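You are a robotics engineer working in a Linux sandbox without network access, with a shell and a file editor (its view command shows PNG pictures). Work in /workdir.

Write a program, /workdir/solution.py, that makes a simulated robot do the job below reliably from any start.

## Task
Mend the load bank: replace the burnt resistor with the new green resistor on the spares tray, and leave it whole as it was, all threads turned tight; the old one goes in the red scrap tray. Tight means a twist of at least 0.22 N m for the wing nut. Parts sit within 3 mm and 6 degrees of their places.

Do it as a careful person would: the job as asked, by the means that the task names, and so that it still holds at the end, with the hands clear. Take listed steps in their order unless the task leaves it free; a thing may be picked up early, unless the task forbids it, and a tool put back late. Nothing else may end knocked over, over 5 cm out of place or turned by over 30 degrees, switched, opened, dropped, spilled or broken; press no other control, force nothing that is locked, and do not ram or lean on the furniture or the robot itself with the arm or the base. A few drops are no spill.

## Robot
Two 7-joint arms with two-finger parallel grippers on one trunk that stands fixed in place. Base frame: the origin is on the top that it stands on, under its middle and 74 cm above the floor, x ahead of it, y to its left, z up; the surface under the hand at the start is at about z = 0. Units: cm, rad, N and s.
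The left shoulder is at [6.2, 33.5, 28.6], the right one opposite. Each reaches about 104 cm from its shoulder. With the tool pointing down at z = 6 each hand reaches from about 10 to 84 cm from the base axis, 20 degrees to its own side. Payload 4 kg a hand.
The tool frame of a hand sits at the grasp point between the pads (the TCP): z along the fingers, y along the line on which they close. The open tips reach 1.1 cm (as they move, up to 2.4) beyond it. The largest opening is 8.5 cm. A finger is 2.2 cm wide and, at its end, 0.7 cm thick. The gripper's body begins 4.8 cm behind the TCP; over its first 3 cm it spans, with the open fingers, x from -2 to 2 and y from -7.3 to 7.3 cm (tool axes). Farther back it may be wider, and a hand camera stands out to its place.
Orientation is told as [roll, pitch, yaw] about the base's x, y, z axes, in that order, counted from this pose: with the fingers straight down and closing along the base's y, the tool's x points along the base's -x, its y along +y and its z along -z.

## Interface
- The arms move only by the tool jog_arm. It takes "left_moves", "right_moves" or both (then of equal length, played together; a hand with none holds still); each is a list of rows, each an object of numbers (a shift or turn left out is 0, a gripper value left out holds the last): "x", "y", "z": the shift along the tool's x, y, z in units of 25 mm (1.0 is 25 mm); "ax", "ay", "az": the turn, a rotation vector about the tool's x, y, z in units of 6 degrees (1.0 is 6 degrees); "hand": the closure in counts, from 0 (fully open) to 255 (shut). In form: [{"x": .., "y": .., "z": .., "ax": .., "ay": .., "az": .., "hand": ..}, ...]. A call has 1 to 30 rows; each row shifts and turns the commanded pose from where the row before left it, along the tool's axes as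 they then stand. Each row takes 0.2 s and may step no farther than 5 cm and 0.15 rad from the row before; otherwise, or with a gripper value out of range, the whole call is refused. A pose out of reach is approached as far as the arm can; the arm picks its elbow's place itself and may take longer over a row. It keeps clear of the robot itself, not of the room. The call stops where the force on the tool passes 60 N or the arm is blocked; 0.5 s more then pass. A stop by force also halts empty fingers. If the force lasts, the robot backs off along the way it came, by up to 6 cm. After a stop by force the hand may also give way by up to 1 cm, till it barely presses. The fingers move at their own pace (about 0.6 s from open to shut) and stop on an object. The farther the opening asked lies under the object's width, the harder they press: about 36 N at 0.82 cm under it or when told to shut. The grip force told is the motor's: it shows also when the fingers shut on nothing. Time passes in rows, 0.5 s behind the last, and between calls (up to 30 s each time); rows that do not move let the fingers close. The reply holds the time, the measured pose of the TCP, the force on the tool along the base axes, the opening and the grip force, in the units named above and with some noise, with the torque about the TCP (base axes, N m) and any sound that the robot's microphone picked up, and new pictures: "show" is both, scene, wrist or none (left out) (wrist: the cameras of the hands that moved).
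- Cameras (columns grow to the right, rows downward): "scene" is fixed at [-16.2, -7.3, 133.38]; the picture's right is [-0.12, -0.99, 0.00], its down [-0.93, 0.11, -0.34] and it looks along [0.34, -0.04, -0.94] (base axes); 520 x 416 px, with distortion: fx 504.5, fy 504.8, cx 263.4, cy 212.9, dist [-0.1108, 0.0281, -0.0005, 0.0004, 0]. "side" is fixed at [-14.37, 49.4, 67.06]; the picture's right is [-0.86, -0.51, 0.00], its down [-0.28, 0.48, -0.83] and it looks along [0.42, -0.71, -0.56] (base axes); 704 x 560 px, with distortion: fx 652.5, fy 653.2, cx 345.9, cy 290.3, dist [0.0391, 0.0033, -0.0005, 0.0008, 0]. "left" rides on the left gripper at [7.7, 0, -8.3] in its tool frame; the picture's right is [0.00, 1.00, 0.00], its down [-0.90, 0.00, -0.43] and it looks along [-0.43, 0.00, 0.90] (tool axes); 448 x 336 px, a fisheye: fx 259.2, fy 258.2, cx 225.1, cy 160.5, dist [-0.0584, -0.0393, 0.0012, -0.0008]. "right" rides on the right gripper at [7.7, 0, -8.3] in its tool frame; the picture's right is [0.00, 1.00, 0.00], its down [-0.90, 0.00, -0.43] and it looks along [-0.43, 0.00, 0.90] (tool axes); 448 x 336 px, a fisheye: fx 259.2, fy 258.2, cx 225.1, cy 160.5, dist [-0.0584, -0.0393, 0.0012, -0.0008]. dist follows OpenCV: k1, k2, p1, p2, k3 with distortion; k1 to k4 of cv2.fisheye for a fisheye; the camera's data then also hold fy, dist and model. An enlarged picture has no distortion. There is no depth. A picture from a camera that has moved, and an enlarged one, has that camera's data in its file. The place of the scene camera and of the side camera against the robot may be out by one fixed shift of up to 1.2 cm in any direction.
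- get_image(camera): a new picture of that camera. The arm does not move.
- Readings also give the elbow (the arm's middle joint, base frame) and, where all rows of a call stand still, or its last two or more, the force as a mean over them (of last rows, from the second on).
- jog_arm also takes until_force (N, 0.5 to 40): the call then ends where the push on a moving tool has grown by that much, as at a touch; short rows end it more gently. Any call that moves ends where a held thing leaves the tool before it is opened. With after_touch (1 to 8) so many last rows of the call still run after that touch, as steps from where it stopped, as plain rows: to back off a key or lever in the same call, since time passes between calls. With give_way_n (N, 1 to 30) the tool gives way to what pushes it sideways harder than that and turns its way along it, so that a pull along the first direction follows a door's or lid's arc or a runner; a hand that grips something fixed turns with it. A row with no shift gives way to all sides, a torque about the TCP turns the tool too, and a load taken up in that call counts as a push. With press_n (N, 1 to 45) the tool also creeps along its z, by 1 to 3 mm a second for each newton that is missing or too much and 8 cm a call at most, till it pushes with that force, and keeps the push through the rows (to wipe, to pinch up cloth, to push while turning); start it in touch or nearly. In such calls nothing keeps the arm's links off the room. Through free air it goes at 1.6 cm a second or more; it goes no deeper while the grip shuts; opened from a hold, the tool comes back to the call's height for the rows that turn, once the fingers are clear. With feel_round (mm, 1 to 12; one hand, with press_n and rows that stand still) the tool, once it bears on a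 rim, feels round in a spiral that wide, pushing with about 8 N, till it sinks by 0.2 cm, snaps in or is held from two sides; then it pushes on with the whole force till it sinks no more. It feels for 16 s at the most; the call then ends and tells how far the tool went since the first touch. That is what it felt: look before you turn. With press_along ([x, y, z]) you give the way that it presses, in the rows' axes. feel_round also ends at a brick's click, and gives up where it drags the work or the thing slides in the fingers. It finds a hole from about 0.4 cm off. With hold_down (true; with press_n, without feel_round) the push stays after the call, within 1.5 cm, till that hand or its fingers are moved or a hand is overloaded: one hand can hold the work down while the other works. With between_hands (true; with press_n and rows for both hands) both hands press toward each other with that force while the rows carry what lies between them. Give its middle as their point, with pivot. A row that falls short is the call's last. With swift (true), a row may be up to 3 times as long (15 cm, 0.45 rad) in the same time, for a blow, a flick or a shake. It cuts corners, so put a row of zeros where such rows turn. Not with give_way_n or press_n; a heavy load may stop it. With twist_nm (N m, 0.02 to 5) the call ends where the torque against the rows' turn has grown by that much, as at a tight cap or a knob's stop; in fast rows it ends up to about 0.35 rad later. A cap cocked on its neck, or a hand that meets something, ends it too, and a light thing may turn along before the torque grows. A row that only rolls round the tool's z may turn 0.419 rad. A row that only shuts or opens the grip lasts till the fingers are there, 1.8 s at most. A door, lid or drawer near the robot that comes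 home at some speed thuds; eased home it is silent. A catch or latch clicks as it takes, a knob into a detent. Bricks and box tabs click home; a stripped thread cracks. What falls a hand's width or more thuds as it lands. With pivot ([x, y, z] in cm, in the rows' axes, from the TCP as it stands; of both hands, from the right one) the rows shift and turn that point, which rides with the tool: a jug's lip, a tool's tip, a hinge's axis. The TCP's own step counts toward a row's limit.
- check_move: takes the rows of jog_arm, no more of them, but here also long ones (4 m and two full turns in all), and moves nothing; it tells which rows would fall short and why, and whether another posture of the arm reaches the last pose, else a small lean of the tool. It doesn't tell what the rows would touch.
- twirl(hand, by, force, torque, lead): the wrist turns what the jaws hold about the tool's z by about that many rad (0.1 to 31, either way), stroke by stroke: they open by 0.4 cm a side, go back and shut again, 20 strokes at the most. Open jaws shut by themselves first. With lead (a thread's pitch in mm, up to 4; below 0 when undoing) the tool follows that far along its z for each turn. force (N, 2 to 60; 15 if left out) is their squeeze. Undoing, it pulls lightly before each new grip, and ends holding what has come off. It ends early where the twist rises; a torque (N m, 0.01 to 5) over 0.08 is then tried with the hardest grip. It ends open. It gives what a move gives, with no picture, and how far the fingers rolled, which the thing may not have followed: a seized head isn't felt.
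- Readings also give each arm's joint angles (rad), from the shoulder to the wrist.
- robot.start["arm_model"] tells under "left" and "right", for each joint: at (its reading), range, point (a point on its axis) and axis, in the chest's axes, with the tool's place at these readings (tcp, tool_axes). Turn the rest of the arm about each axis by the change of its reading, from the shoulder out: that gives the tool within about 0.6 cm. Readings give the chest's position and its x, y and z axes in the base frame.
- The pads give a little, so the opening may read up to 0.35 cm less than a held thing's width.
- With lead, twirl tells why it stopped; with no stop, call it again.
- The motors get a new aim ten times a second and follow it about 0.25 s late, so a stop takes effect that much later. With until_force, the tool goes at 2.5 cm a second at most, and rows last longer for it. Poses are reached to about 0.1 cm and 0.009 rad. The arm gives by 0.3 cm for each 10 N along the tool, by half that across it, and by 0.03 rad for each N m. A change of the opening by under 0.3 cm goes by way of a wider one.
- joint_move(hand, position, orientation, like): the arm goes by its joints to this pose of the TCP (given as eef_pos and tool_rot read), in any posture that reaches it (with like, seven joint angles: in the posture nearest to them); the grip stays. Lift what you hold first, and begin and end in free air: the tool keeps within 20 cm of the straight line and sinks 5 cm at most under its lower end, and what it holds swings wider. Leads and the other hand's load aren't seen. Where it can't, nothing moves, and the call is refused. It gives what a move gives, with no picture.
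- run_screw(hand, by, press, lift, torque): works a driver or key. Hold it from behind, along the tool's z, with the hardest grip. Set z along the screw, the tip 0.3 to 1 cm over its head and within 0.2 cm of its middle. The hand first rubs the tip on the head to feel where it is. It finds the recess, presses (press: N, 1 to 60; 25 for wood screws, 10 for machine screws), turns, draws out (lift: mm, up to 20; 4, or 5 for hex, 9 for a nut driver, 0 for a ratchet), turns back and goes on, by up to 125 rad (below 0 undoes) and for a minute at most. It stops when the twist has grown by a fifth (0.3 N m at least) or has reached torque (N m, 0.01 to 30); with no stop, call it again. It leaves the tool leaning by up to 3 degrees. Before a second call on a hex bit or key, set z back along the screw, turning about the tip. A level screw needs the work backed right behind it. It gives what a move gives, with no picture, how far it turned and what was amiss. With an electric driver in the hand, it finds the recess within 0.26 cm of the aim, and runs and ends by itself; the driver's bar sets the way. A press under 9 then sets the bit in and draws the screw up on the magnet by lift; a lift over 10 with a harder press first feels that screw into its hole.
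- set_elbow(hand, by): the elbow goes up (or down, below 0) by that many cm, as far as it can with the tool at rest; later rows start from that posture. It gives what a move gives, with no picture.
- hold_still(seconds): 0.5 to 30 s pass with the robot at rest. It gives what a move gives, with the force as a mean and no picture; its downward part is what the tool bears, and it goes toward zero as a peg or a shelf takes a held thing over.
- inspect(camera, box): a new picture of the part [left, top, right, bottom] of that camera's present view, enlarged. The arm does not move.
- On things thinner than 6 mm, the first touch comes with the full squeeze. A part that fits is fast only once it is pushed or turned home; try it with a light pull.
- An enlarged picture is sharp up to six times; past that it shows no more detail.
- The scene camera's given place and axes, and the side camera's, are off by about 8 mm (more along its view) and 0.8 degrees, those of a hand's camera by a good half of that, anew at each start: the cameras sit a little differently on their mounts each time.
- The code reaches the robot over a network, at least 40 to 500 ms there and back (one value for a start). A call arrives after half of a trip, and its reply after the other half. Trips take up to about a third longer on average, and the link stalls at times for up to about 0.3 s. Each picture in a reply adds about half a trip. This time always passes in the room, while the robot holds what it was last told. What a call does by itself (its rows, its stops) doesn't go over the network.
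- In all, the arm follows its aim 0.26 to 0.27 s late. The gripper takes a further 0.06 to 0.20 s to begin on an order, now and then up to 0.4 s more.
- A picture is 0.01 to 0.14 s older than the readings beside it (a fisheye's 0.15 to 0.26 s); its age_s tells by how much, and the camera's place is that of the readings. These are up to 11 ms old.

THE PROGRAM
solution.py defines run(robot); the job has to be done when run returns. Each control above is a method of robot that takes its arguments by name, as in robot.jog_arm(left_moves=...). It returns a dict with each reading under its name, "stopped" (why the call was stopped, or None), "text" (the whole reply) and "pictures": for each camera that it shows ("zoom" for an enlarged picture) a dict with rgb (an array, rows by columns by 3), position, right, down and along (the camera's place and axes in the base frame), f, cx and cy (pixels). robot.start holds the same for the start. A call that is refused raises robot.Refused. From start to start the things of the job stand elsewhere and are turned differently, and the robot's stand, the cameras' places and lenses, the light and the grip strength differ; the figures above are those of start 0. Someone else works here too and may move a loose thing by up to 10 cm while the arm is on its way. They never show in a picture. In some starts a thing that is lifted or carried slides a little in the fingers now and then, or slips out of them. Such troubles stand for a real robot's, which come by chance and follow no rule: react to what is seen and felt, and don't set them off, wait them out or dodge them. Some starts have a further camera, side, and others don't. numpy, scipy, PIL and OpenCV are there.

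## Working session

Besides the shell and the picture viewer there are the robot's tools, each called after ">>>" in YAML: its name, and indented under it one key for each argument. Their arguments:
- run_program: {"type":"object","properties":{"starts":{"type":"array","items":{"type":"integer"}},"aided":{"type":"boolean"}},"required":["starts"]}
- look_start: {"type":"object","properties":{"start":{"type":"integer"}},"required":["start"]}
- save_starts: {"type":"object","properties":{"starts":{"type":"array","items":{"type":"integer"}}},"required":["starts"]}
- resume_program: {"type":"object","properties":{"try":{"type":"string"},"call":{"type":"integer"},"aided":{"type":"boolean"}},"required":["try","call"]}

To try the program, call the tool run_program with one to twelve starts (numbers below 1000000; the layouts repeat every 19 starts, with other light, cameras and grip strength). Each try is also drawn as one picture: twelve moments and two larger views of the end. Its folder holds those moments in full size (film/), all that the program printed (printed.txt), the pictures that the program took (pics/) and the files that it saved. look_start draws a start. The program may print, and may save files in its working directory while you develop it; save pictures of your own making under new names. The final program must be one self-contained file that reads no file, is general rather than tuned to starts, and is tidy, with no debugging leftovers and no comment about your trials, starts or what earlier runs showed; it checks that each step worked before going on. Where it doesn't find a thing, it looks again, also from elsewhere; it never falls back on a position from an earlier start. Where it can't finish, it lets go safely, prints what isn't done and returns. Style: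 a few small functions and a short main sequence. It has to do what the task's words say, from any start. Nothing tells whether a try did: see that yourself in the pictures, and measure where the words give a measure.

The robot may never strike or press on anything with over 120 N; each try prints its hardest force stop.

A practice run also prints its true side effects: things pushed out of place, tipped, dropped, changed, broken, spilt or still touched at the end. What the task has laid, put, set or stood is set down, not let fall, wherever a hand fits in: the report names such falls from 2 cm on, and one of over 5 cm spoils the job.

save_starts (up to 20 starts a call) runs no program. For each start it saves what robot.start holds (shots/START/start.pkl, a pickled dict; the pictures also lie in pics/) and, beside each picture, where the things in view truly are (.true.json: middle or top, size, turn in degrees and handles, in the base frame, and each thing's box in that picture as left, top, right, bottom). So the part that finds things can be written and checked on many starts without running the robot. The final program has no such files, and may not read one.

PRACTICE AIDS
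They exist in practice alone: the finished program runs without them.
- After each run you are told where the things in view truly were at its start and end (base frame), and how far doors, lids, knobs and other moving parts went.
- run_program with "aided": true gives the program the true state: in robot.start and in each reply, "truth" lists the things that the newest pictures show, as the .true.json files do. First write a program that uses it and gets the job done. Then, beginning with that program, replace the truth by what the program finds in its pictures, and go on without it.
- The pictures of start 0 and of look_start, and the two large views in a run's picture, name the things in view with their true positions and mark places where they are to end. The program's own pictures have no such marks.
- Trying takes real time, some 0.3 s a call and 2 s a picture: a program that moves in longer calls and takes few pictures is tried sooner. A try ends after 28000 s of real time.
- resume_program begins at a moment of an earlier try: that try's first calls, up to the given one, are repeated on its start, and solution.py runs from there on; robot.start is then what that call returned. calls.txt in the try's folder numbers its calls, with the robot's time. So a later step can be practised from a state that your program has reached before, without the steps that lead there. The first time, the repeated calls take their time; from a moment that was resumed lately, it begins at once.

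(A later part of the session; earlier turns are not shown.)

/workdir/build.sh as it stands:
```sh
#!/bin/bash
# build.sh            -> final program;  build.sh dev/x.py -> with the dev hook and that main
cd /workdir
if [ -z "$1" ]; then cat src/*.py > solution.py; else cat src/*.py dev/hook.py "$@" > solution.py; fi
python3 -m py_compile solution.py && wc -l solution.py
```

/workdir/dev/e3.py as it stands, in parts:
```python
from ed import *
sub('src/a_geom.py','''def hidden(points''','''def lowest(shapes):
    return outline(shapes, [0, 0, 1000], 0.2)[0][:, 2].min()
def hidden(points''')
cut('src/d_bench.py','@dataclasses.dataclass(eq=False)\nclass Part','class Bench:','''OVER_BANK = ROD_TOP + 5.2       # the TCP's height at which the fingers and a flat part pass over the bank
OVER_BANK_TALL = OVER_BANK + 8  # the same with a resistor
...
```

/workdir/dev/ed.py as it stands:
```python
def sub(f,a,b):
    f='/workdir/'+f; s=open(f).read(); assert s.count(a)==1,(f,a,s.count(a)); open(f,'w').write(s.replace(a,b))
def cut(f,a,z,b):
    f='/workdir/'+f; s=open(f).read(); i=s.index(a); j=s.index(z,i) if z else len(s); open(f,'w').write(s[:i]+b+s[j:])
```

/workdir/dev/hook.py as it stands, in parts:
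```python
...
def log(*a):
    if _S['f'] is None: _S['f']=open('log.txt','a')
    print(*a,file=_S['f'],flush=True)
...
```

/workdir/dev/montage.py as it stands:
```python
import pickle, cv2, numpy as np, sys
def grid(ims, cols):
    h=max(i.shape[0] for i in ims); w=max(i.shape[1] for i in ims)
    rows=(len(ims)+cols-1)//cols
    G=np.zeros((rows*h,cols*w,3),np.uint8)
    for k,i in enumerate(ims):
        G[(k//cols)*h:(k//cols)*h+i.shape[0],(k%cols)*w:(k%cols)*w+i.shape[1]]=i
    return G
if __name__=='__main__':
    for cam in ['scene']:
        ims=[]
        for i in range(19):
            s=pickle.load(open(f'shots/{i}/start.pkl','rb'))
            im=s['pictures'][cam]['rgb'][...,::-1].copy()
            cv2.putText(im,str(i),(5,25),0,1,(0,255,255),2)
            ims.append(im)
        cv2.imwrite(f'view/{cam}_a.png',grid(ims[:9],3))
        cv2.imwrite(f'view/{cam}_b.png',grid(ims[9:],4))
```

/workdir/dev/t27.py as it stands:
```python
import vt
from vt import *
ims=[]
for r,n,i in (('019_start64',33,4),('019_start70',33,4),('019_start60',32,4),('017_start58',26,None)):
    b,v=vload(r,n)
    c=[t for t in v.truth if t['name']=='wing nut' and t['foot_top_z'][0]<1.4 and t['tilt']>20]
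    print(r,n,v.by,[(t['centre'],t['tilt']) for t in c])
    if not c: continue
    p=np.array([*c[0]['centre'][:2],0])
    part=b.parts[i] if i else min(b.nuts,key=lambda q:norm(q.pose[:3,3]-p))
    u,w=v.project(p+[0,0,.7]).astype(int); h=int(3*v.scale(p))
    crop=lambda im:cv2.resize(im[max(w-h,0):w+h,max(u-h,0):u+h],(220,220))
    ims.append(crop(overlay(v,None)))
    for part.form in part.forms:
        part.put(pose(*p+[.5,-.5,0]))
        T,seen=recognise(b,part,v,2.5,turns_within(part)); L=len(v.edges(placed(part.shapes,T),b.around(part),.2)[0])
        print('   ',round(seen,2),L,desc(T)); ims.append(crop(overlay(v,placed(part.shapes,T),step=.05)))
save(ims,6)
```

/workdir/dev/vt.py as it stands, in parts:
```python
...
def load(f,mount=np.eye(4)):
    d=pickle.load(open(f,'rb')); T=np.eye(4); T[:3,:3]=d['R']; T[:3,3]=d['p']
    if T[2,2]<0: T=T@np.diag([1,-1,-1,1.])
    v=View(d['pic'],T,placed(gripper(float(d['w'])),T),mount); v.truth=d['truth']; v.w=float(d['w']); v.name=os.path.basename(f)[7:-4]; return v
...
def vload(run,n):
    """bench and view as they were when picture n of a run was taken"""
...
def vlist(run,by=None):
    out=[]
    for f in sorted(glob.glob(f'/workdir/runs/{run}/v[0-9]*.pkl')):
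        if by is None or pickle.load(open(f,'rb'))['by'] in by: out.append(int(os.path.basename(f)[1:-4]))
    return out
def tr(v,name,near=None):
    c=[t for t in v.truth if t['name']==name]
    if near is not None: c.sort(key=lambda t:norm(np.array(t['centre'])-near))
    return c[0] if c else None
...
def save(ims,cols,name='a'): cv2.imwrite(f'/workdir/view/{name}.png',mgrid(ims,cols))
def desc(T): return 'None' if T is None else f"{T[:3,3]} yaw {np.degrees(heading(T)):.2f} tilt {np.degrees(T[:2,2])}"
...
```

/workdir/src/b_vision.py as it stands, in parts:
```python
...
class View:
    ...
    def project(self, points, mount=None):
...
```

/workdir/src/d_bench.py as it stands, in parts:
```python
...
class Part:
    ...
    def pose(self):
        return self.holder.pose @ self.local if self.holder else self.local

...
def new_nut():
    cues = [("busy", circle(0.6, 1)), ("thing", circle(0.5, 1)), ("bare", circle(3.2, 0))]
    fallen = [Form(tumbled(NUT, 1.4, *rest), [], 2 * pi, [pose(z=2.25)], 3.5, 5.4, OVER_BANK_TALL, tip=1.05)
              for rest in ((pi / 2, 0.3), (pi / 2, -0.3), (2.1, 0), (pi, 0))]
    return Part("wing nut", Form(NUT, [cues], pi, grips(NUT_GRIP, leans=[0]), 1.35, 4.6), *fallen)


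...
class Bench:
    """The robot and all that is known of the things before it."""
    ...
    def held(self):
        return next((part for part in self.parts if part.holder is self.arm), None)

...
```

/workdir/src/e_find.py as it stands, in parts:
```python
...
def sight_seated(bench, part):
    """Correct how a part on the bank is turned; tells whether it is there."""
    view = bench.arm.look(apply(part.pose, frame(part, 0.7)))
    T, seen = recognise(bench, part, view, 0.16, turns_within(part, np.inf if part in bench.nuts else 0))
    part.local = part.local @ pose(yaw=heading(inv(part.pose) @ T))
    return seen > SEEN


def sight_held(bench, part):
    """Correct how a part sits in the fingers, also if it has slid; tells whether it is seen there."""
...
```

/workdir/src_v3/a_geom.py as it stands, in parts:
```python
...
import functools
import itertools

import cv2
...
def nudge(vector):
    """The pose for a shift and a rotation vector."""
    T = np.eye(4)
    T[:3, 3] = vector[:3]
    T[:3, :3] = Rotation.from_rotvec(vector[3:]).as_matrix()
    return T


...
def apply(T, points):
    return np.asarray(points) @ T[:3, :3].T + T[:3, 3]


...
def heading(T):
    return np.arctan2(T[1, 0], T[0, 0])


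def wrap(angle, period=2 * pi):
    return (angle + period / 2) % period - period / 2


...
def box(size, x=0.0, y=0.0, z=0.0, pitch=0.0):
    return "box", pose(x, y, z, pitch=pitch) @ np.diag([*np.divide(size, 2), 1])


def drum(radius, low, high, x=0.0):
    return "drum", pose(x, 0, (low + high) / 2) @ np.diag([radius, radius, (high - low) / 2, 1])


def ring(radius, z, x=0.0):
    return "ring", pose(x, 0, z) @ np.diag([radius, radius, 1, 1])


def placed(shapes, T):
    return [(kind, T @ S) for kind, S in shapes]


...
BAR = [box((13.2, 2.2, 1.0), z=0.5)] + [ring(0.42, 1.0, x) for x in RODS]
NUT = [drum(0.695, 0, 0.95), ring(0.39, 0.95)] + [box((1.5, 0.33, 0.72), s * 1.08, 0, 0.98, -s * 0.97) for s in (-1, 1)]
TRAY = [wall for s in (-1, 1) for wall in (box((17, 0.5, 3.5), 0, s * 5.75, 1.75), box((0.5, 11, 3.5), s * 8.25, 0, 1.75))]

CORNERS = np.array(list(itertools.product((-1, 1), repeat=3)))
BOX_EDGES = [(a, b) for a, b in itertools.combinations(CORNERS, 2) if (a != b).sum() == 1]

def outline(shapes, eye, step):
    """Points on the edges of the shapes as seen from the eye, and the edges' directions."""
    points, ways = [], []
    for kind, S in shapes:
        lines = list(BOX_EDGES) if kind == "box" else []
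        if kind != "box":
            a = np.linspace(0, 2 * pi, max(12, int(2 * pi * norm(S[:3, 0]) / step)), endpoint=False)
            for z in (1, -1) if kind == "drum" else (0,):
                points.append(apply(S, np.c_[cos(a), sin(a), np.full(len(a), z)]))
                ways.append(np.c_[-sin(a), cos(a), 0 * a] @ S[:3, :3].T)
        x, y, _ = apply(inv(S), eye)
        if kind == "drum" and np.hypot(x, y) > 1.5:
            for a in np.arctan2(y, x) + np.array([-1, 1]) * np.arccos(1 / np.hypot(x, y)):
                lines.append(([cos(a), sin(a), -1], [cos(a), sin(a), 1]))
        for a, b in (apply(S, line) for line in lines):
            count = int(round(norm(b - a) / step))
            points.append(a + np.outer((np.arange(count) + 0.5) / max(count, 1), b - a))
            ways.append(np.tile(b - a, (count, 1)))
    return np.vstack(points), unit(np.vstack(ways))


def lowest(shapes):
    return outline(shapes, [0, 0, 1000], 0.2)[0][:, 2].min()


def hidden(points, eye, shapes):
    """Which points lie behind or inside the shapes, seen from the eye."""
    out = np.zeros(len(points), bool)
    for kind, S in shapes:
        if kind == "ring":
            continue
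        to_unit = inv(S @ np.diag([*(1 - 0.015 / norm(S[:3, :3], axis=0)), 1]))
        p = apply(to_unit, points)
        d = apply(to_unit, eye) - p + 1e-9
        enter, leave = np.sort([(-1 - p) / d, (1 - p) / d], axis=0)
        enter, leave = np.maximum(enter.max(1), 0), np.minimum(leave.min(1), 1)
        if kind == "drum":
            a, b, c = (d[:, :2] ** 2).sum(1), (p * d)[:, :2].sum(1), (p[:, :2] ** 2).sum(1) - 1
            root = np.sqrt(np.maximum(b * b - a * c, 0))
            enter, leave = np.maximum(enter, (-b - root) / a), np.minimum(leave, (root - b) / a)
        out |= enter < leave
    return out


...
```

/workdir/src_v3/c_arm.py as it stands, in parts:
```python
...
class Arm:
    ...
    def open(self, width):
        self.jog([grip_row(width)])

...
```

View /workdir/view/a.png

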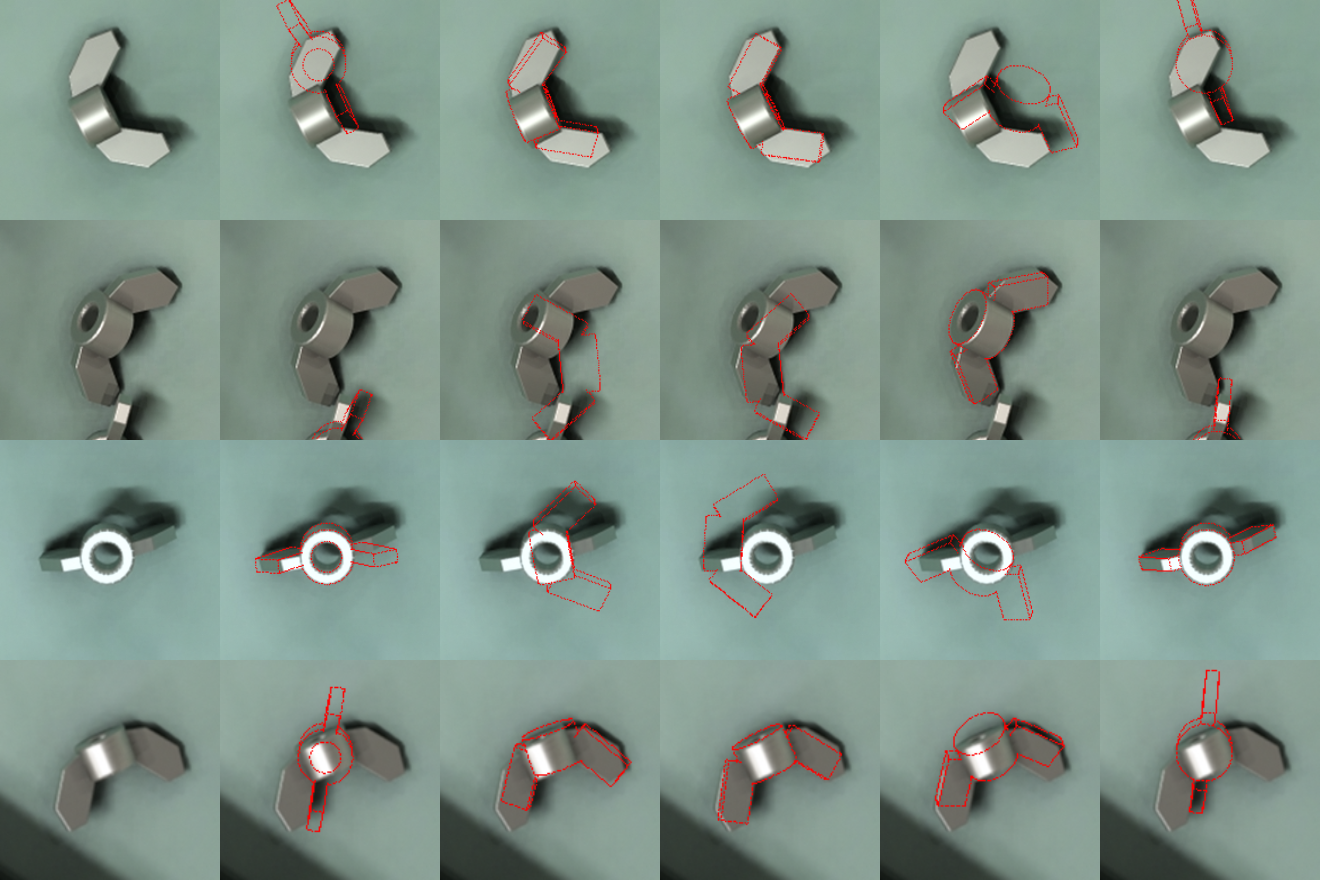

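```bash
cd /workdir && cat > dev/t28.py <<'E'
from vt import *
ims=[]
for r,n,T0,roll in (('019_start64',33,pose(30.805,-18.407,0,np.radians(-30.35)),-.2),('017_start58',26,pose(31.685,-16.22,0,np.radians(-120.08)),-.3)):
    b,v=vload(r,n)
    M=pose(pitch=pi/2)@pose(z=-1.4,yaw=pi/2+roll); M=pose(z=-lowest(placed(NUT,M)))@M
    T=T0@M
    xs,zs=np.meshgrid(np.linspace(-2.2,2.2,660),np.linspace(2.6,-.6,480))
    y=.165*np.sign(T[2,1])
    P=apply(T,np.stack([xs,0*xs+y,zs],-1).reshape(-1,3))
    im=cv2.remap(v.lens['rgb'][...,::-1].copy(),v.project(P).reshape(480,660,2).astype(np.float32),None,cv2.INTER_CUBIC)
    for x in np.arange(-2,2.1,.5):
        u=int((x+2.2)*150); cv2.line(im,(u,0),(u,480),(0,255,255) if x==0 else (255,200,100),1); cv2.putText(im,f'{x}',(u+2,12),0,.4,(0,0,0),1)
    for z in np.arange(-.5,2.6,.5):
        w=int((2.6-z)*150); cv2.line(im,(0,w),(660,w),(0,255,255) if z==0 else (255,200,100),1); cv2.putText(im,f'{z}',(2,w-2),0,.4,(0,0,0),1)
    ims.append(im)
save(ims,2)
E
OMP_NUM_THREADS=1 python3 dev/t28.py; grep -h "wing nut" -A12 shots/0/pics/*side*.true.json | head -30 | tr -d ' \n' | cut -c1-400
```

```text
{"time_s":0.0,"things":[{"name":"loadbankbase","centre":[27.6,-13.7,8.4],"size":[18.0,10.0,16.8],"yaw":-99.0,"tilt":0,"foot_top_z":[0.0,16.8],"box":[257,269,384,419]},{"name":"ceramicbush","centre":[28.3,-9.5,2.2],"size":[4.4,4.4,1.8],"yaw":-99.0,"tilt":0,"foot_top_z":[1.3,3.1],"box":[289,372,318,392]},{"name":"greenresistor","centre":[27.6,-9.4,7.9],"size":[4.0,5.4,11.0],"yaw":-99.0,"tilt":0,"foo
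```

View /workdir/view/a.png

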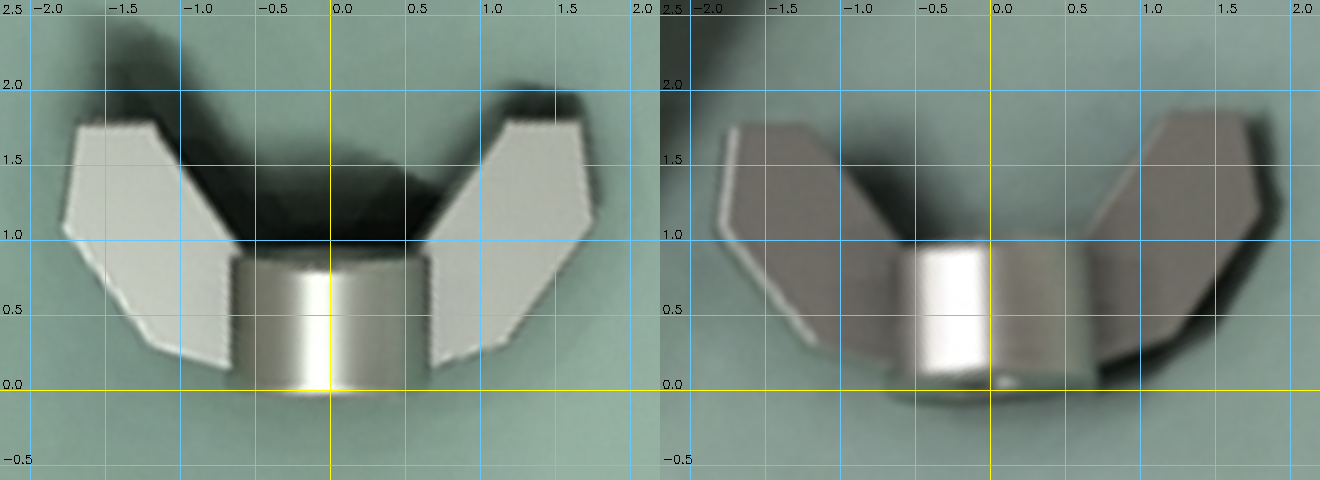

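```bash
cd /workdir && cat > dev/e5.py <<'E'
from ed import *
sub('src/a_geom.py','''def placed(shapes, T):''','''def prism(*corners):
    """The edges of a prism with this profile from z = -1 to 1, and its faces: rows n with n . p < 1 inside."""
    sides = list(zip(corners, corners[1:] + corners[:1]))
    edges = [((*a, z), (*b, z)) for a, b in sides for z in (-1, 1)] + [((*a, -1), (*a, 1)) for a in corners]
    return edges, np.array([(*inv(side).sum(1), 0) for side in sides] + [(0, 0, -1), (0, 0, 1)])


def placed(shapes, T):''')
sub('src/a_geom.py','''NUT = [drum(0.695, 0, 0.95), ring(0.39, 0.95)] + [box((1.5, 0.33, 0.72), s * 1.08, 0, 0.98, -s * 0.97) for s in (-1, 1)]
''','''WING = [("wing", nudge([1.2, 0, 0.97, pi / 2, 0, 0]) @ np.diag([0.6, 0.83, 0.165, 1]))]
NUT = [drum(0.695, 0, 0.95), ring(0.39, 0.95), ring(0.33, 0)] + WING + placed(WING, pose(yaw=pi))
''')
cut('src/a_geom.py','CORNERS = ','\n\ndef outline','''PRISMS = {"box": prism((-1, -1), (1, -1), (1, 1), (-1, 1)),
          "wing": prism((-0.97, -1), (-0.02, -0.8), (0.95, 0.18), (0.8, 1), (-0.03, 1), (-0.97, 0))}
''')
sub('src/a_geom.py','''        lines = list(BOX_EDGES) if kind == "box" else []
        if kind != "box":
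''','''        lines = list(PRISMS[kind][0]) if kind in PRISMS else []
        if kind not in PRISMS:
''')
sub('src/a_geom.py','''        d = apply(to_unit, eye) - p + 1e-9
        enter, leave = np.sort([(-1 - p) / d, (1 - p) / d], axis=0)
        enter, leave = np.maximum(enter.max(1), 0), np.minimum(leave.min(1), 1)
''','''        d, faces = apply(to_unit, eye) - p + 1e-9, PRISMS.get(kind, PRISMS["box"])[1]
        outward = faces @ d.T
        crossing = (1 - faces @ p.T) / outward
        enter, leave = np.where(outward < 0, crossing, 0).max(0), np.where(outward > 0, crossing, 1).min(0)
''')
sub('src/a_geom.py','import itertools\n','')
sub('src/d_bench.py','(2.1, 0), (pi, 0)','(2.13, 0), (pi, 0)')
E
python3 dev/e5.py; grep -n itertools src/*; OMP_NUM_THREADS=1 python3 dev/t27.py
```

```text
019_start64 33 drop [([30.3, -18.2, 0.7], 90)]
    0.29 97 [ 31.297 -17.239   0.   ] yaw 56.50 tilt [0. 0.]
    0.49 107 [ 30.799 -18.382   0.   ] yaw -32.35 tilt [0. 0.]
    0.76 88 [ 30.783 -18.405   0.   ] yaw -30.45 tilt [0. 0.]
    0.42 109 [ 30.698 -18.382   0.   ] yaw -33.06 tilt [0. 0.]
    0.33 99 [ 31.283 -17.297   0.   ] yaw -35.09 tilt [0. 0.]
019_start70 33 drop [([31.5, -3.7, 0.6], 120)]
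    0.41 97 [29.381 -6.215  0.   ] yaw 26.36 tilt [0. 0.]
    0.49 105 [31.78  -4.151  0.   ] yaw -68.66 tilt [0. 0.]
    0.51 95 [31.739 -4.267  0.   ] yaw -70.87 tilt [0. 0.]
    0.72 109 [31.725 -4.18   0.   ] yaw -70.90 tilt [0. 0.]
    0.51 99 [29.801 -5.968  0.   ] yaw 132.17 tilt [0. 0.]
019_start60 32 drop [([37.5, -3.3, 0.9], 180)]
    0.54 99 [37.4   -3.155  0.   ] yaw -69.40 tilt [0. 0.]
    0.28 101 [37.545 -3.613  0.   ] yaw 160.45 tilt [0. 0.]
    0.3 91 [37.616 -4.211  0.   ] yaw -116.81 tilt [0. 0.]
    0.29 106 [37.507 -3.657  0.   ] yaw -175.83 tilt [0. 0.]
    0.73 96 [37.573 -3.205  0.   ] yaw -169.46 tilt [0. 0.]
017_start58 26 examine [([31.9, -15.8, 0.7], 90)]
    0.33 99 [ 32.153 -15.445   0.   ] yaw 24.48 tilt [0. 0.]
    0.53 107 [ 31.866 -16.268   0.   ] yaw -118.15 tilt [0. 0.]
    0.73 101 [ 31.707 -16.231   0.   ] yaw -121.01 tilt [0. 0.]
    0.4 106 [ 31.756 -16.195   0.   ] yaw -118.39 tilt [0. 0.]
    0.3 101 [ 32.291 -15.296   0.   ] yaw -62.68 tilt [0. 0.]
```

View /workdir/view/a.png

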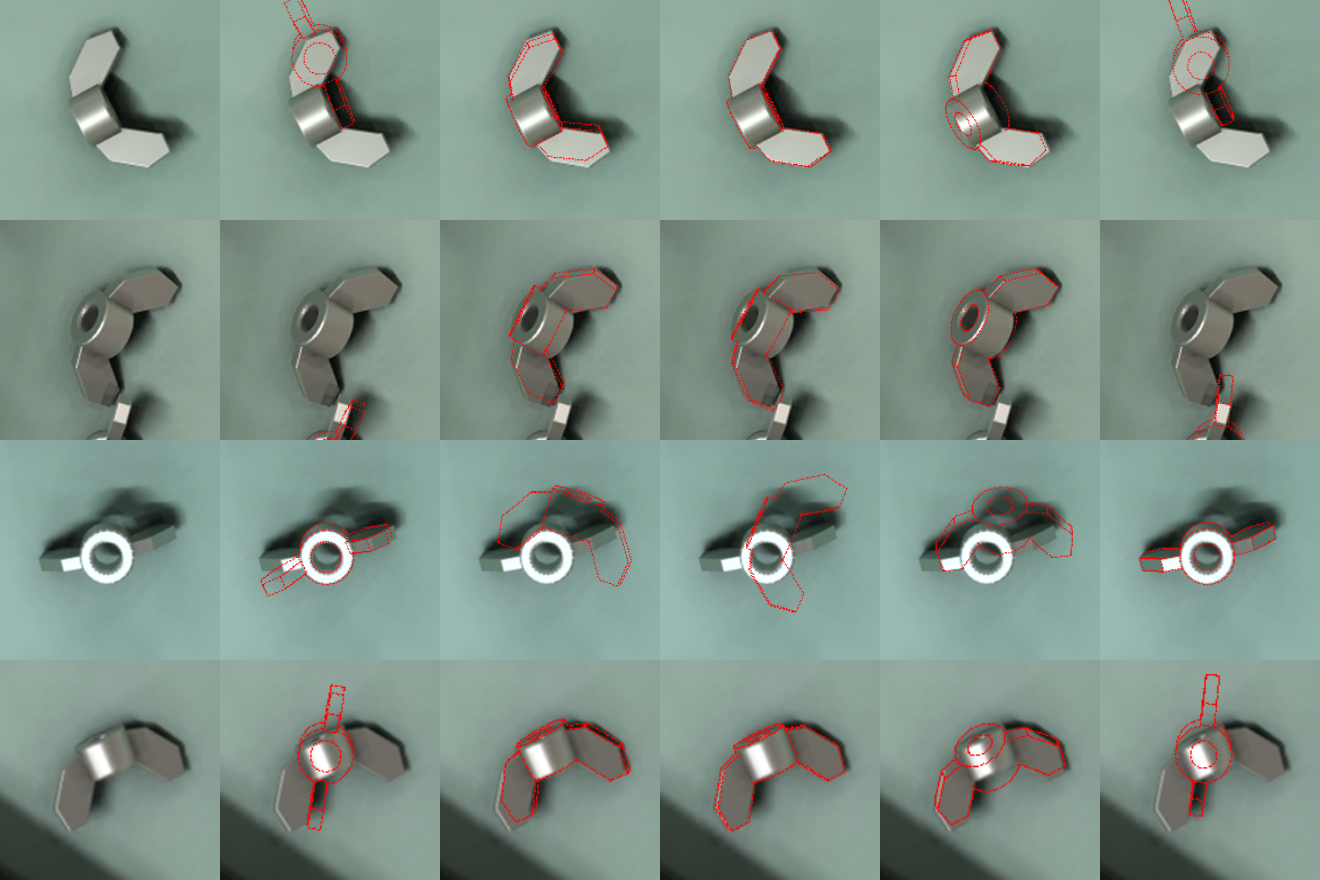

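```bash
cd /workdir && cat > dev/t29.py <<'E'
import vt
from vt import *
import collections
def job(r):
    out=[]; rng=np.random.default_rng(1)
    for n in vlist(r,('sight_held','sight_nut','sight_seated')):
        b,v=vload(r,n); log=[]
        keep=vt.fit
        def f(*a,**k):
            R=keep(*a,**k); log.append(round(float(R[1]),2)); return R
        vt.fit=f
        if v.by=='sight_held':
            part=b.held(); L0=part.local.copy(); ok=sight_held(b,part); A=part.local.copy(); l1=list(log); log.clear()
            part.local=nudge([rng.choice([-.4,.4]),0,rng.choice([0,.4]),0,rng.choice([-.1,.1]),0])@L0; ok2=sight_held(b,part); D=inv(A)@part.local
            out.append((part.name,ok,l1,ok2,list(log),norm(D[:2,3]),abs(D[2,3]),np.degrees(norm(D[:2,2])),f"{r} {n}"))
        else:
            part=min(b.nuts,key=lambda p:norm(p.pose[:2,3]-v.tool[:2,3]) if p.holder is b.bank else 99); ok=sight_seated(b,part)
            t=tr(v,'wing nut',part.pose[:3,3]); out.append(('seated nut',ok,list(log),ok,[],0,0,abs(np.degrees(wrap(heading(part.pose)-np.radians(t['yaw']),pi))),f"{r} {n}"))
        vt.fit=keep
    return out
from multiprocessing import Pool
if __name__=='__main__':
    R=sum(Pool(2).map(job,[os.path.basename(r) for r in sorted(glob.glob('runs/017_*'))]),[])
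    pickle.dump(R,open('/tmp/t29.pkl','wb'))
    for name in sorted({x[0] for x in R}):
        X=[x for x in R if x[0]==name]; q=lambda k:np.percentile([k(x) for x in X],[0,10,50,90,100]).round(2)
        print(name,len(X),'ok',sum(x[1] for x in X),sum(x[3] for x in X),'share',q(lambda x:max(x[2])),'xy',q(lambda x:x[5]),'z',q(lambda x:x[6]),'ang',q(lambda x:x[7]))
        if name!='seated nut': print('    slid used unperturbed',sum(x[2][1]>x[2][0]+.08 for x in X),'perturbed',sum(x[4][1]>x[4][0]+.08 for x in X))
E
time OMP_NUM_THREADS=1 python3 dev/t29.py
```

```text
burnt resistor 7 ok 7 6 share [0.65 0.69 0.75 0.77 0.77] xy [0.   0.   0.02 0.68 1.37] z [0.01 0.01 0.04 0.67 0.89] ang [0.01 0.02 0.29 4.12 5.86]
    slid used unperturbed 1 perturbed 6
ceramic bush 14 ok 14 13 share [0.8  0.82 0.87 0.9  0.91] xy [0.   0.01 0.02 0.03 0.12] z [0.   0.   0.02 0.04 0.85] ang [0.07 0.08 0.19 0.45 5.78]
    slid used unperturbed 1 perturbed 9
clamp bar 13 ok 13 13 share [0.75 0.76 0.81 0.88 0.89] xy [0.01 0.01 0.01 0.08 0.12] z [0.01 0.02 0.07 0.38 0.46] ang [0.1  0.16 0.52 4.04 6.31]
    slid used unperturbed 1 perturbed 11
new resistor 15 ok 15 14 share [0.72 0.74 0.78 0.82 0.86] xy [0.   0.01 0.18 0.7  1.58] z [0.   0.   0.01 0.19 0.27] ang [0.1  0.11 0.76 4.36 5.57]
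    slid used unperturbed 0 perturbed 14
seated nut 70 ok 70 70 share [0.7  0.76 0.82 0.88 0.91] xy [0. 0. 0. 0. 0.] z [0. 0. 0. 0. 0.] ang [0.01 0.05 0.26 0.52 0.83]
wing nut 34 ok 34 21 share [0.7  0.77 0.84 0.89 0.91] xy [0.02 0.09 0.64 0.73 0.77] z [0.   0.01 0.05 0.42 0.44] ang [ 0.07  0.73  5.69  6.54 13.81]
    slid used unperturbed 0 perturbed 10
real	1m47.813s
user	3m21.264s
sys	0m1.754s
```

```bash
cd /workdir && cat > dev/t30.py <<'E'
from vt import *
R=pickle.load(open('/tmp/t29.pkl','rb'))
for x in R:
    if x[0]!='seated nut' and x[2][1]>x[2][0]+.04:
        r,n=x[-1].split(); b,v=vload(r,int(n)); p=b.held(); L=p.local.copy(); sight_held(b,p); print(x[0],x[2],x[-1],desc(L),'->',desc(p.local))
E
python3 dev/t30.py; cat > dev/logonly.py <<'E'
_ss=sight_seated
def sight_seated(bench,part):
    keep=part.local.copy(); r=_ss(bench,part)
    if part not in bench.nuts and traceback.extract_stack(limit=2)[0].name=='install':
        log('SEATED',part.name,r,np.degrees(heading(inv(part.seat)@part.local))); part.local=keep; return True
    return r
_as=Bench.assemble
_sh=share
def share(views,colour,points,screens=None):
    r=_sh(views,colour,points,screens)
    if screens: log('COAT',r)
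    return r
E
./build.sh dev/logonly.py
```

```text
clamp bar [0.79, 0.89] 017_start71 34 [-0.054 -0.011 -2.6  ] yaw -179.92 tilt [0.286 0.229] -> [-0.117 -0.033 -2.804] yaw -179.88 tilt [1.267 0.46 ]
burnt resistor [0.64, 0.71] 017_start72 42 [ -0.057   0.042 -10.92 ] yaw 134.31 tilt [ 0.286 -0.401] -> [ -0.124   0.044 -10.887] yaw 135.91 tilt [ 1.034 -0.356]
ceramic bush [0.47, 0.87] 017_start73 40 [ 0.006  0.053 -2.78 ] yaw 135.31 tilt [ 0.083 -0.111] -> [-0.01  -0.004 -3.22 ] yaw 135.51 tilt [ 0.146 -0.153]
burnt resistor [0.59, 0.74] 017_start73 44 [  1.595   0.059 -10.702] yaw 46.19 tilt [-8.335 -0.113] -> [  1.6    -0.03  -11.086] yaw 45.59 tilt [-8.469  0.018]
1385 solution.py
```

>>> run_program:
  starts: [76,87,78,79,94,88,91,83,90,92,77,85]
  aided: true

```text
start 76: the simulator could not run this start; take another

start 87: the simulator could not run this start; take another

start 78: the simulator could not run this start; take another

start 79: the simulator could not run this start; take another

start 94: the program ran to its end; ended at 1401 s after 475 calls; force stops 0; side effects: none; picture: runs/020_start94/film.png
truly, at the start (base frame, cm): load bank base middle [19.4, -16.3, 8.4], turned -114.0 degrees; ceramic bush middle [21.2, -12.5, 2.2], turned -114.0 degrees; green resistor middle [20.5, -12.2, 7.9], turned -114.0 degrees; ceramic bush middle [21.2, -12.5, 13.6], turned -114.0 degrees; ceramic bush middle [17.7, -20.2, 2.2], turned -114.0 degrees; green resistor middle [30.8, -32.0, 5.5], turned 86.0 degrees; ceramic bush middle [17.7, -20.2, 13.6], turned -114.0 degrees; clamp bar middle [19.4, -16.3, 15.0], turned -114.0 degrees; wing nut middle [21.2, -12.5, 16.4], turned -114.0 degrees; wing nut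 middle [17.7, -20.2, 16.4], turned -114.0 degrees; burnt resistor middle [17.1, -19.9, 7.9], turned -114.0 degrees; red scrap tray inside top [18.7, 8.4, 0.5], turned -61.0 degrees; load bank leaflet middle [53.6, -15.8, 13.3], turned -93.0 degrees; green banana plug middle [47.2, 9.6, 1.2], turned -90.0 degrees; green patch lead middle [57.7, 11.6, 0.8]; green banana plug middle [47.2, 13.6, 1.2], turned -90.0 degrees
truly, at the end (base frame, cm): load bank base middle [19.4, -16.3, 8.4], turned -114.0 degrees; ceramic bush middle [21.2, -12.5, 2.2], turned -114.0 degrees; green resistor middle [20.5, -12.2, 7.9], turned -114.0 degrees; ceramic bush middle [21.2, -12.5, 13.6], turned -114.0 degrees; ceramic bush middle [17.7, -20.2, 2.2], turned -114.0 degrees; green resistor middle [17.1, -20.0, 7.9], turned -115.0 degrees; ceramic bush middle [17.7, -20.2, 13.6], turned -114.0 degrees; clamp bar middle [19.5, -16.4, 15.0], turned -114.0 degrees; wing nut middle [21.2, -12.5, 16.4], turned 1.0 degrees; wing nut middle [17.7, -20.2, 16.4], turned -70.0 degrees; burnt resistor middle [18.4, 8.7, 6.0], turned -63.0 degrees; red scrap tray inside top [18.7, 8.4, 0.5], turned -61.0 degrees; grey t-shirt middle [40.9, 46.0, 2.9]; red scrap tray middle [18.7, 8.4, 1.8], turned -61.0 degrees; load bank leaflet middle [53.6, -15.8, 13.3], turned -93.0 degrees; red banana plug middle [47.2, 28.8, 1.2], turned -90.0 degrees
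END 1401.2

start 88: the program did not end by itself; ended at 84 s after 34 calls; force stops 0; side effects: none; picture: runs/020_start88/film.png
truly, at the start (base frame, cm): load bank base middle [53.7, -59.7, 8.4], turned 4.0 degrees; ceramic bush middle [49.5, -60.0, 2.2], turned 4.0 degrees; green resistor middle [49.5, -60.7, 7.9], turned 4.0 degrees; ceramic bush middle [49.5, -60.0, 13.6], turned 4.0 degrees; ceramic bush middle [57.9, -59.4, 2.2], turned 4.0 degrees; green resistor middle [64.4, -74.8, 5.5], turned 25.0 degrees; ceramic bush middle [57.9, -59.4, 13.6], turned 4.0 degrees; clamp bar middle [53.7, -59.7, 15.0], turned 4.0 degrees; wing nut middle [49.5, -60.0, 16.4], turned 4.0 degrees; wing nut middle [57.9, -59.4, 16.4], turned 4.0 degrees; burnt resistor middle [57.9, -60.1, 7.9], turned 4.0 degrees; red scrap tray inside top [45.0, -36.7, 0.5], turned -24.0 degrees; red patch lead middle [57.2, -3.9, 0.8]; red banana plug middle [48.4, -9.9, 1.2], turned -45.0 degrees; red banana plug middle [51.2, -12.7, 1.2], turned -45.0 degrees; black banana plug middle [53.7, -15.3, 1.2], turned -45.0 degrees
truly, at the end (base frame, cm): load bank base middle [53.7, -59.7, 8.4], turned 4.0 degrees; ceramic bush middle [49.5, -60.0, 2.2], turned 4.0 degrees; green resistor middle [49.5, -60.7, 7.9], turned 4.0 degrees; ceramic bush middle [49.5, -60.0, 13.6], turned 4.0 degrees; ceramic bush middle [57.9, -59.4, 2.2], turned 4.0 degrees; green resistor middle [64.4, -74.8, 5.5], turned 25.0 degrees; ceramic bush middle [57.9, -59.4, 13.6], turned 4.0 degrees; clamp bar middle [53.7, -59.7, 15.0], turned 4.0 degrees; wing nut middle [49.5, -60.0, 16.4], turned 4.0 degrees; wing nut middle [57.9, -59.4, 16.4], turned 4.0 degrees; burnt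 resistor middle [57.9, -60.1, 7.9], turned 4.0 degrees; red scrap tray inside top [45.0, -36.7, 0.5], turned -24.0 degrees; red scrap tray middle [45.0, -36.7, 1.8], turned -24.0 degrees; green banana plug middle [61.9, -23.5, 1.2], turned -45.0 degrees; green banana plug middle [59.1, -20.6, 1.2], turned -45.0 degrees; black banana plug middle [56.6, -18.1, 1.2], turned -45.0 degrees

start 91: the simulator could not run this start; take another

start 83: the program ran to its end; ended at 1529 s after 484 calls; force stops 0; side effects: none; picture: runs/020_start83/film.png
truly, at the start (base frame, cm): load bank base middle [16.6, -12.6, 8.4], turned -120.0 degrees; ceramic bush middle [18.7, -9.0, 2.2], turned -120.0 degrees; green resistor middle [18.0, -8.6, 7.9], turned -120.0 degrees; ceramic bush middle [18.7, -9.0, 13.6], turned -120.0 degrees; ceramic bush middle [14.5, -16.3, 2.2], turned -120.0 degrees; green resistor middle [24.6, -28.5, 5.5], turned 118.0 degrees; ceramic bush middle [14.5, -16.3, 13.6], turned -120.0 degrees; clamp bar middle [16.6, -12.6, 15.0], turned -120.0 degrees; wing nut middle [18.7, -9.0, 16.4], turned -120.0 degrees; wing nut middle [14.5, -16.3, 16.4], turned -120.0 degrees; burnt resistor middle [13.9, -15.9, 7.9], turned -120.0 degrees; red scrap tray inside top [23.8, 11.5, 0.5], turned -102.0 degrees; load bank leaflet middle [53.0, -16.0, 13.3], turned -90.0 degrees; green banana plug middle [47.2, 9.6, 1.2], turned -90.0 degrees; green patch lead middle [57.7, 11.6, 0.8]; green banana plug middle [47.2, 13.6, 1.2], turned -90.0 degrees
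truly, at the end (base frame, cm): load bank base middle [16.6, -12.7, 8.4], turned -120.0 degrees; ceramic bush middle [18.7, -9.1, 2.2], turned -120.0 degrees; green resistor middle [18.1, -8.7, 7.9], turned -120.0 degrees; ceramic bush middle [18.7, -9.1, 13.6], turned -120.0 degrees; ceramic bush middle [14.5, -16.3, 2.2], turned -120.0 degrees; green resistor middle [13.9, -15.9, 7.9], turned -120.0 degrees; ceramic bush middle [14.5, -16.3, 13.6], turned -118.0 degrees; clamp bar middle [16.6, -12.7, 15.0], turned -120.0 degrees; wing nut middle [18.7, -9.1, 16.4], turned 173.0 degrees; wing nut middle [14.5, -16.3, 16.4], turned 107.0 degrees; burnt resistor middle [24.0, 12.5, 6.0], turned 158.0 degrees; red scrap tray inside top [23.8, 11.5, 0.5], turned -102.0 degrees; grey t-shirt middle [40.9, 46.0, 2.9]; red scrap tray middle [23.8, 11.5, 1.8], turned -102.0 degrees; load bank leaflet middle [53.0, -16.0, 13.3], turned -90.0 degrees; red banana plug middle [47.2, 28.8, 1.2], turned -90.0 degrees
END 1529.1

start 90: the simulator could not run this start; take another

start 92: the program ran to its end; ended at 1493 s after 480 calls; force stops 0; side effects: none; picture: runs/020_start92/film.png
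truly, at the start (base frame, cm): load bank base middle [16.8, -13.8, 8.4], turned -154.0 degrees; ceramic bush middle [20.5, -12.0, 2.2], turned -154.0 degrees; green resistor middle [20.2, -11.4, 7.9], turned -154.0 degrees; ceramic bush middle [20.5, -12.0, 13.6], turned -154.0 degrees; ceramic bush middle [13.0, -15.7, 2.2], turned -154.0 degrees; green resistor middle [36.6, -32.6, 5.5], turned 74.0 degrees; ceramic bush middle [13.0, -15.7, 13.6], turned -154.0 degrees; clamp bar middle [16.8, -13.8, 15.0], turned -154.0 degrees; wing nut middle [20.5, -12.0, 16.4], turned -154.0 degrees; wing nut middle [13.0, -15.7, 16.4], turned -154.0 degrees; burnt resistor middle [12.7, -15.1, 7.9], turned -154.0 degrees; red scrap tray inside top [23.4, 8.6, 0.5], turned -115.0 degrees; load bank leaflet middle [53.0, -16.0, 13.3], turned -90.0 degrees; green banana plug middle [47.2, 9.6, 1.2], turned -90.0 degrees; green patch lead middle [57.7, 11.6, 0.8]; green banana plug middle [47.2, 13.6, 1.2], turned -90.0 degrees
truly, at the end (base frame, cm): load bank base middle [16.7, -13.9, 8.4], turned -154.0 degrees; ceramic bush middle [20.5, -12.0, 2.2], turned -154.0 degrees; green resistor middle [20.2, -11.4, 7.9], turned -154.0 degrees; ceramic bush middle [20.5, -12.0, 13.6], turned -154.0 degrees; ceramic bush middle [13.0, -15.7, 2.2], turned -154.0 degrees; green resistor middle [12.7, -15.2, 7.9], turned -153.0 degrees; ceramic bush middle [13.0, -15.7, 13.6], turned -154.0 degrees; clamp bar middle [16.7, -13.9, 15.0], turned -154.0 degrees; wing nut middle [20.5, -12.0, 16.4], turned 138.0 degrees; wing nut middle [13.0, -15.7, 16.4], turned 73.0 degrees; burnt resistor middle [23.8, 9.5, 6.0], turned 157.0 degrees; red scrap tray inside top [23.4, 8.6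, 0.5], turned -115.0 degrees; grey t-shirt middle [40.9, 46.0, 2.9]; red scrap tray middle [23.4, 8.6, 1.8], turned -115.0 degrees; load bank leaflet middle [53.0, -16.0, 13.3], turned -90.0 degrees; red banana plug middle [47.2, 28.8, 1.2], turned -90.0 degrees
END 1492.8

start 77: the program ran to its end; ended at 255 s after 74 calls; force stops 0; side effects: none; picture: runs/020_start77/film.png
truly, at the start (base frame, cm): load bank base middle [22.8, -11.7, 8.4], turned -90.0 degrees; ceramic bush middle [22.8, -7.5, 2.2], turned -90.0 degrees; green resistor middle [22.1, -7.5, 7.9], turned -90.0 degrees; ceramic bush middle [22.8, -7.5, 13.6], turned -90.0 degrees; ceramic bush middle [22.8, -15.9, 2.2], turned -90.0 degrees; green resistor middle [35.0, -48.5, 5.5], turned -18.0 degrees; ceramic bush middle [22.8, -15.9, 13.6], turned -90.0 degrees; clamp bar middle [22.8, -11.7, 15.0], turned -90.0 degrees; wing nut middle [22.8, -7.5, 16.4], turned -90.0 degrees; wing nut middle [22.8, -15.9, 16.4], turned -90.0 degrees; burnt resistor middle [22.1, -15.9, 7.9], turned -90.0 degrees; red scrap tray inside top [19.3, 12.6, 0.5], turned -61.0 degrees; green banana plug middle [47.2, 9.6, 1.2], turned -90.0 degrees; green patch lead middle [57.7, 11.6, 0.8]; load bank leaflet middle [53.0, -16.0, 13.3], turned -90.0 degrees; green banana plug middle [47.2, 13.6, 1.2], turned -90.0 degrees
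truly, at the end (base frame, cm): load bank base middle [22.8, -11.7, 8.4], turned -90.0 degrees; ceramic bush middle [22.8, -7.5, 2.2], turned -90.0 degrees; green resistor middle [22.1, -7.5, 7.9], turned -90.0 degrees; ceramic bush middle [22.8, -7.5, 13.6], turned -90.0 degrees; ceramic bush middle [22.8, -15.9, 2.2], turned -90.0 degrees; green resistor middle [35.0, -48.5, 5.5], turned -18.0 degrees; ceramic bush middle [22.8, -15.9, 13.6], turned -90.0 degrees; clamp bar middle [22.8, -11.7, 15.0], turned -90.0 degrees; wing nut middle [22.8, -7.5, 16.4], turned -90.0 degrees; wing nut middle [22.8, -15.9, 16.4], turned -90.0 degrees; burnt resistor middle [22.1, -15.9, 7.9], turned -90.0 degrees; red scrap tray inside top [19.3, 12.6, 0.5], turned -61.0 degrees; grey t-shirt middle [40.9, 46.0, 2.9]; spares tray middle [23.0, -40.1, 1.1], turned -102.0 degrees; yellow banana plug middle [47.2, -45.6, 1.2], turned -90.0 degrees; blue banana plug middle [47.2, -49.2, 1.2], turned -90.0 degrees
g: the arm cannot change its posture: it found no way there; nothing moved
g: the arm cannot change its posture: it found no way there; nothing moved
g: the arm cannot change its posture: it found no way there; nothing moved
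g: the arm cannot change its posture: it found no way there; nothing moved
not done: g
not done: g wing nut
not done: g wing nut
not done: g clamp bar
not done: g ceramic bush
not done: g burnt resistor
not done: g new resistor
not done: g ceramic bush
not done: g clamp bar
not done: g wing nut
not done: g wing nut
not done: g wing nut
not done: g wing nut
not done: g wing nut
END 255.2

start 85: the program ran to its end; ended at 1472 s after 498 calls; force stops 0; side effects: none; picture: runs/020_start85/film.png
truly, at the start (base frame, cm): load bank base middle [22.7, -11.1, 8.4], turned -29.0 degrees; ceramic bush middle [19.1, -9.0, 2.2], turned -29.0 degrees; green resistor middle [18.7, -9.6, 7.9], turned -29.0 degrees; ceramic bush middle [19.1, -9.0, 13.6], turned -29.0 degrees; ceramic bush middle [26.4, -13.1, 2.2], turned -29.0 degrees; green resistor middle [37.6, -26.6, 5.5], turned -44.0 degrees; ceramic bush middle [26.4, -13.1, 13.6], turned -29.0 degrees; clamp bar middle [22.7, -11.1, 15.0], turned -29.0 degrees; wing nut middle [19.1, -9.0, 16.4], turned -29.0 degrees; wing nut middle [26.4, -13.1, 16.4], turned -29.0 degrees; burnt resistor middle [26.0, -13.7, 7.9], turned -29.0 degrees; red scrap tray inside top [23.6, 16.7, 0.5], turned -99.0 degrees; load bank leaflet middle [53.0, -11.0, 13.3], turned -90.0 degrees; yellow banana plug middle [47.2, -40.6, 1.2], turned -90.0 degrees; blue banana plug middle [47.2, -44.2, 1.2], turned -90.0 degrees; yellow banana plug middle [47.2, -36.6, 1.2], turned -90.0 degrees
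truly, at the end (base frame, cm): load bank base middle [22.7, -11.1, 8.4], turned -30.0 degrees; ceramic bush middle [19.1, -9.0, 2.2], turned -30.0 degrees; green resistor middle [18.7, -9.7, 7.9], turned -30.0 degrees; ceramic bush middle [19.1, -9.1, 13.6], turned -30.0 degrees; ceramic bush middle [26.4, -13.2, 2.2], turned -30.0 degrees; green resistor middle [26.0, -13.8, 7.9], turned -31.0 degrees; ceramic bush middle [26.3, -13.2, 13.6], turned -32.0 degrees; clamp bar middle [22.8, -11.1, 15.0], turned -30.0 degrees; wing nut middle [19.1, -9.0, 16.4], turned 36.0 degrees; wing nut middle [26.4, -13.2, 16.4], turned -140.0 degrees; burnt resistor middle [23.6, 16.4, 6.0], turned -18.0 degrees; red scrap tray inside top [23.6, 16.7, 0.5], turned -99.0 degrees; grey t-shirt middle [40.9, 51.0, 2.9]; red banana plug middle [47.2, 33.8, 1.2], turned -90.0 degrees; spares tray middle [20.1, -33.3, 1.1], turned -69.0 degrees; load bank leaflet middle [53.0, -11.0, 13.3], turned -90.0 degrees
END 1472.3
```

```bash
cd /workdir; free -m; nproc; cat /sys/fs/cgroup/memory.max /sys/fs/cgroup/memory.peak /sys/fs/cgroup/memory.events 2>/dev/null; df -h . | tail -1; ls -d runs/020*; ls runs/020_start88; tail -5 runs/020_start88/log.txt; cat runs/020_start88/printed.txt; tail -3 runs/020_start88/calls.txt | cut -c1-200; dmesg 2>/dev/null | tail -5; for s in 94 83 92 85 77; do tail -1 runs/020_start$s/log.txt; done
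```

```text
               total        used        free      shared  buff/cache   available
Mem:            3987         389        3465          13         382        3598
Swap:              0           0           0
2
/dev/vda        252G  3.4G   78G   5% /
runs/020_start76
runs/020_start77
runs/020_start78
runs/020_start79
runs/020_start83
runs/020_start85
runs/020_start87
runs/020_start88
runs/020_start90
runs/020_start91
runs/020_start92
runs/020_start94
calls.txt
film
film.png
log.txt
pics
printed.txt
solution.py
v001.pkl
v002.pkl
v003.pkl
v004.pkl
v005.pkl
v006.pkl
v007.pkl
v008.pkl
v009.pkl
v010.pkl
v011.pkl
v012.pkl
v013.pkl
v014.pkl
v015.pkl
  83.4 rjog10  [ 44.8  -37.82  32.83] y-7.3 t[-0.1  0.3] F=[-0.2  0.   0.2] Mz=-0.04 w=8.55  
83.4 = examine scrap tray -> True form 0 at [ 45.26 -36.55   0.  ] y-24.3 t[0. 0.] d [-0.16  1.57  0.  ] y-0.0 t[0. 0.] cpu 0.3
83.4 = identify scrap tray -> True form 0 at [ 45.26 -36.55   0.  ] y-24.3 t[0. 0.] d  cpu 0.3
83.4 = seek scrap tray -> None form 0 at [ 45.26 -36.55   0.  ] y-24.3 t[0. 0.] d  cpu 7.8
83.4 > seek new resistor
32 83.4 s jog_arm
33 83.5 s get_image
34 84.0 s get_image
END 1401.2 real 3363 cpu 175
END 1529.1 real 3394 cpu 186
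END 1492.8 real 3399 cpu 176
END 1472.3 real 3382 cpu 175
END 255.2 real 1052 cpu 112
```

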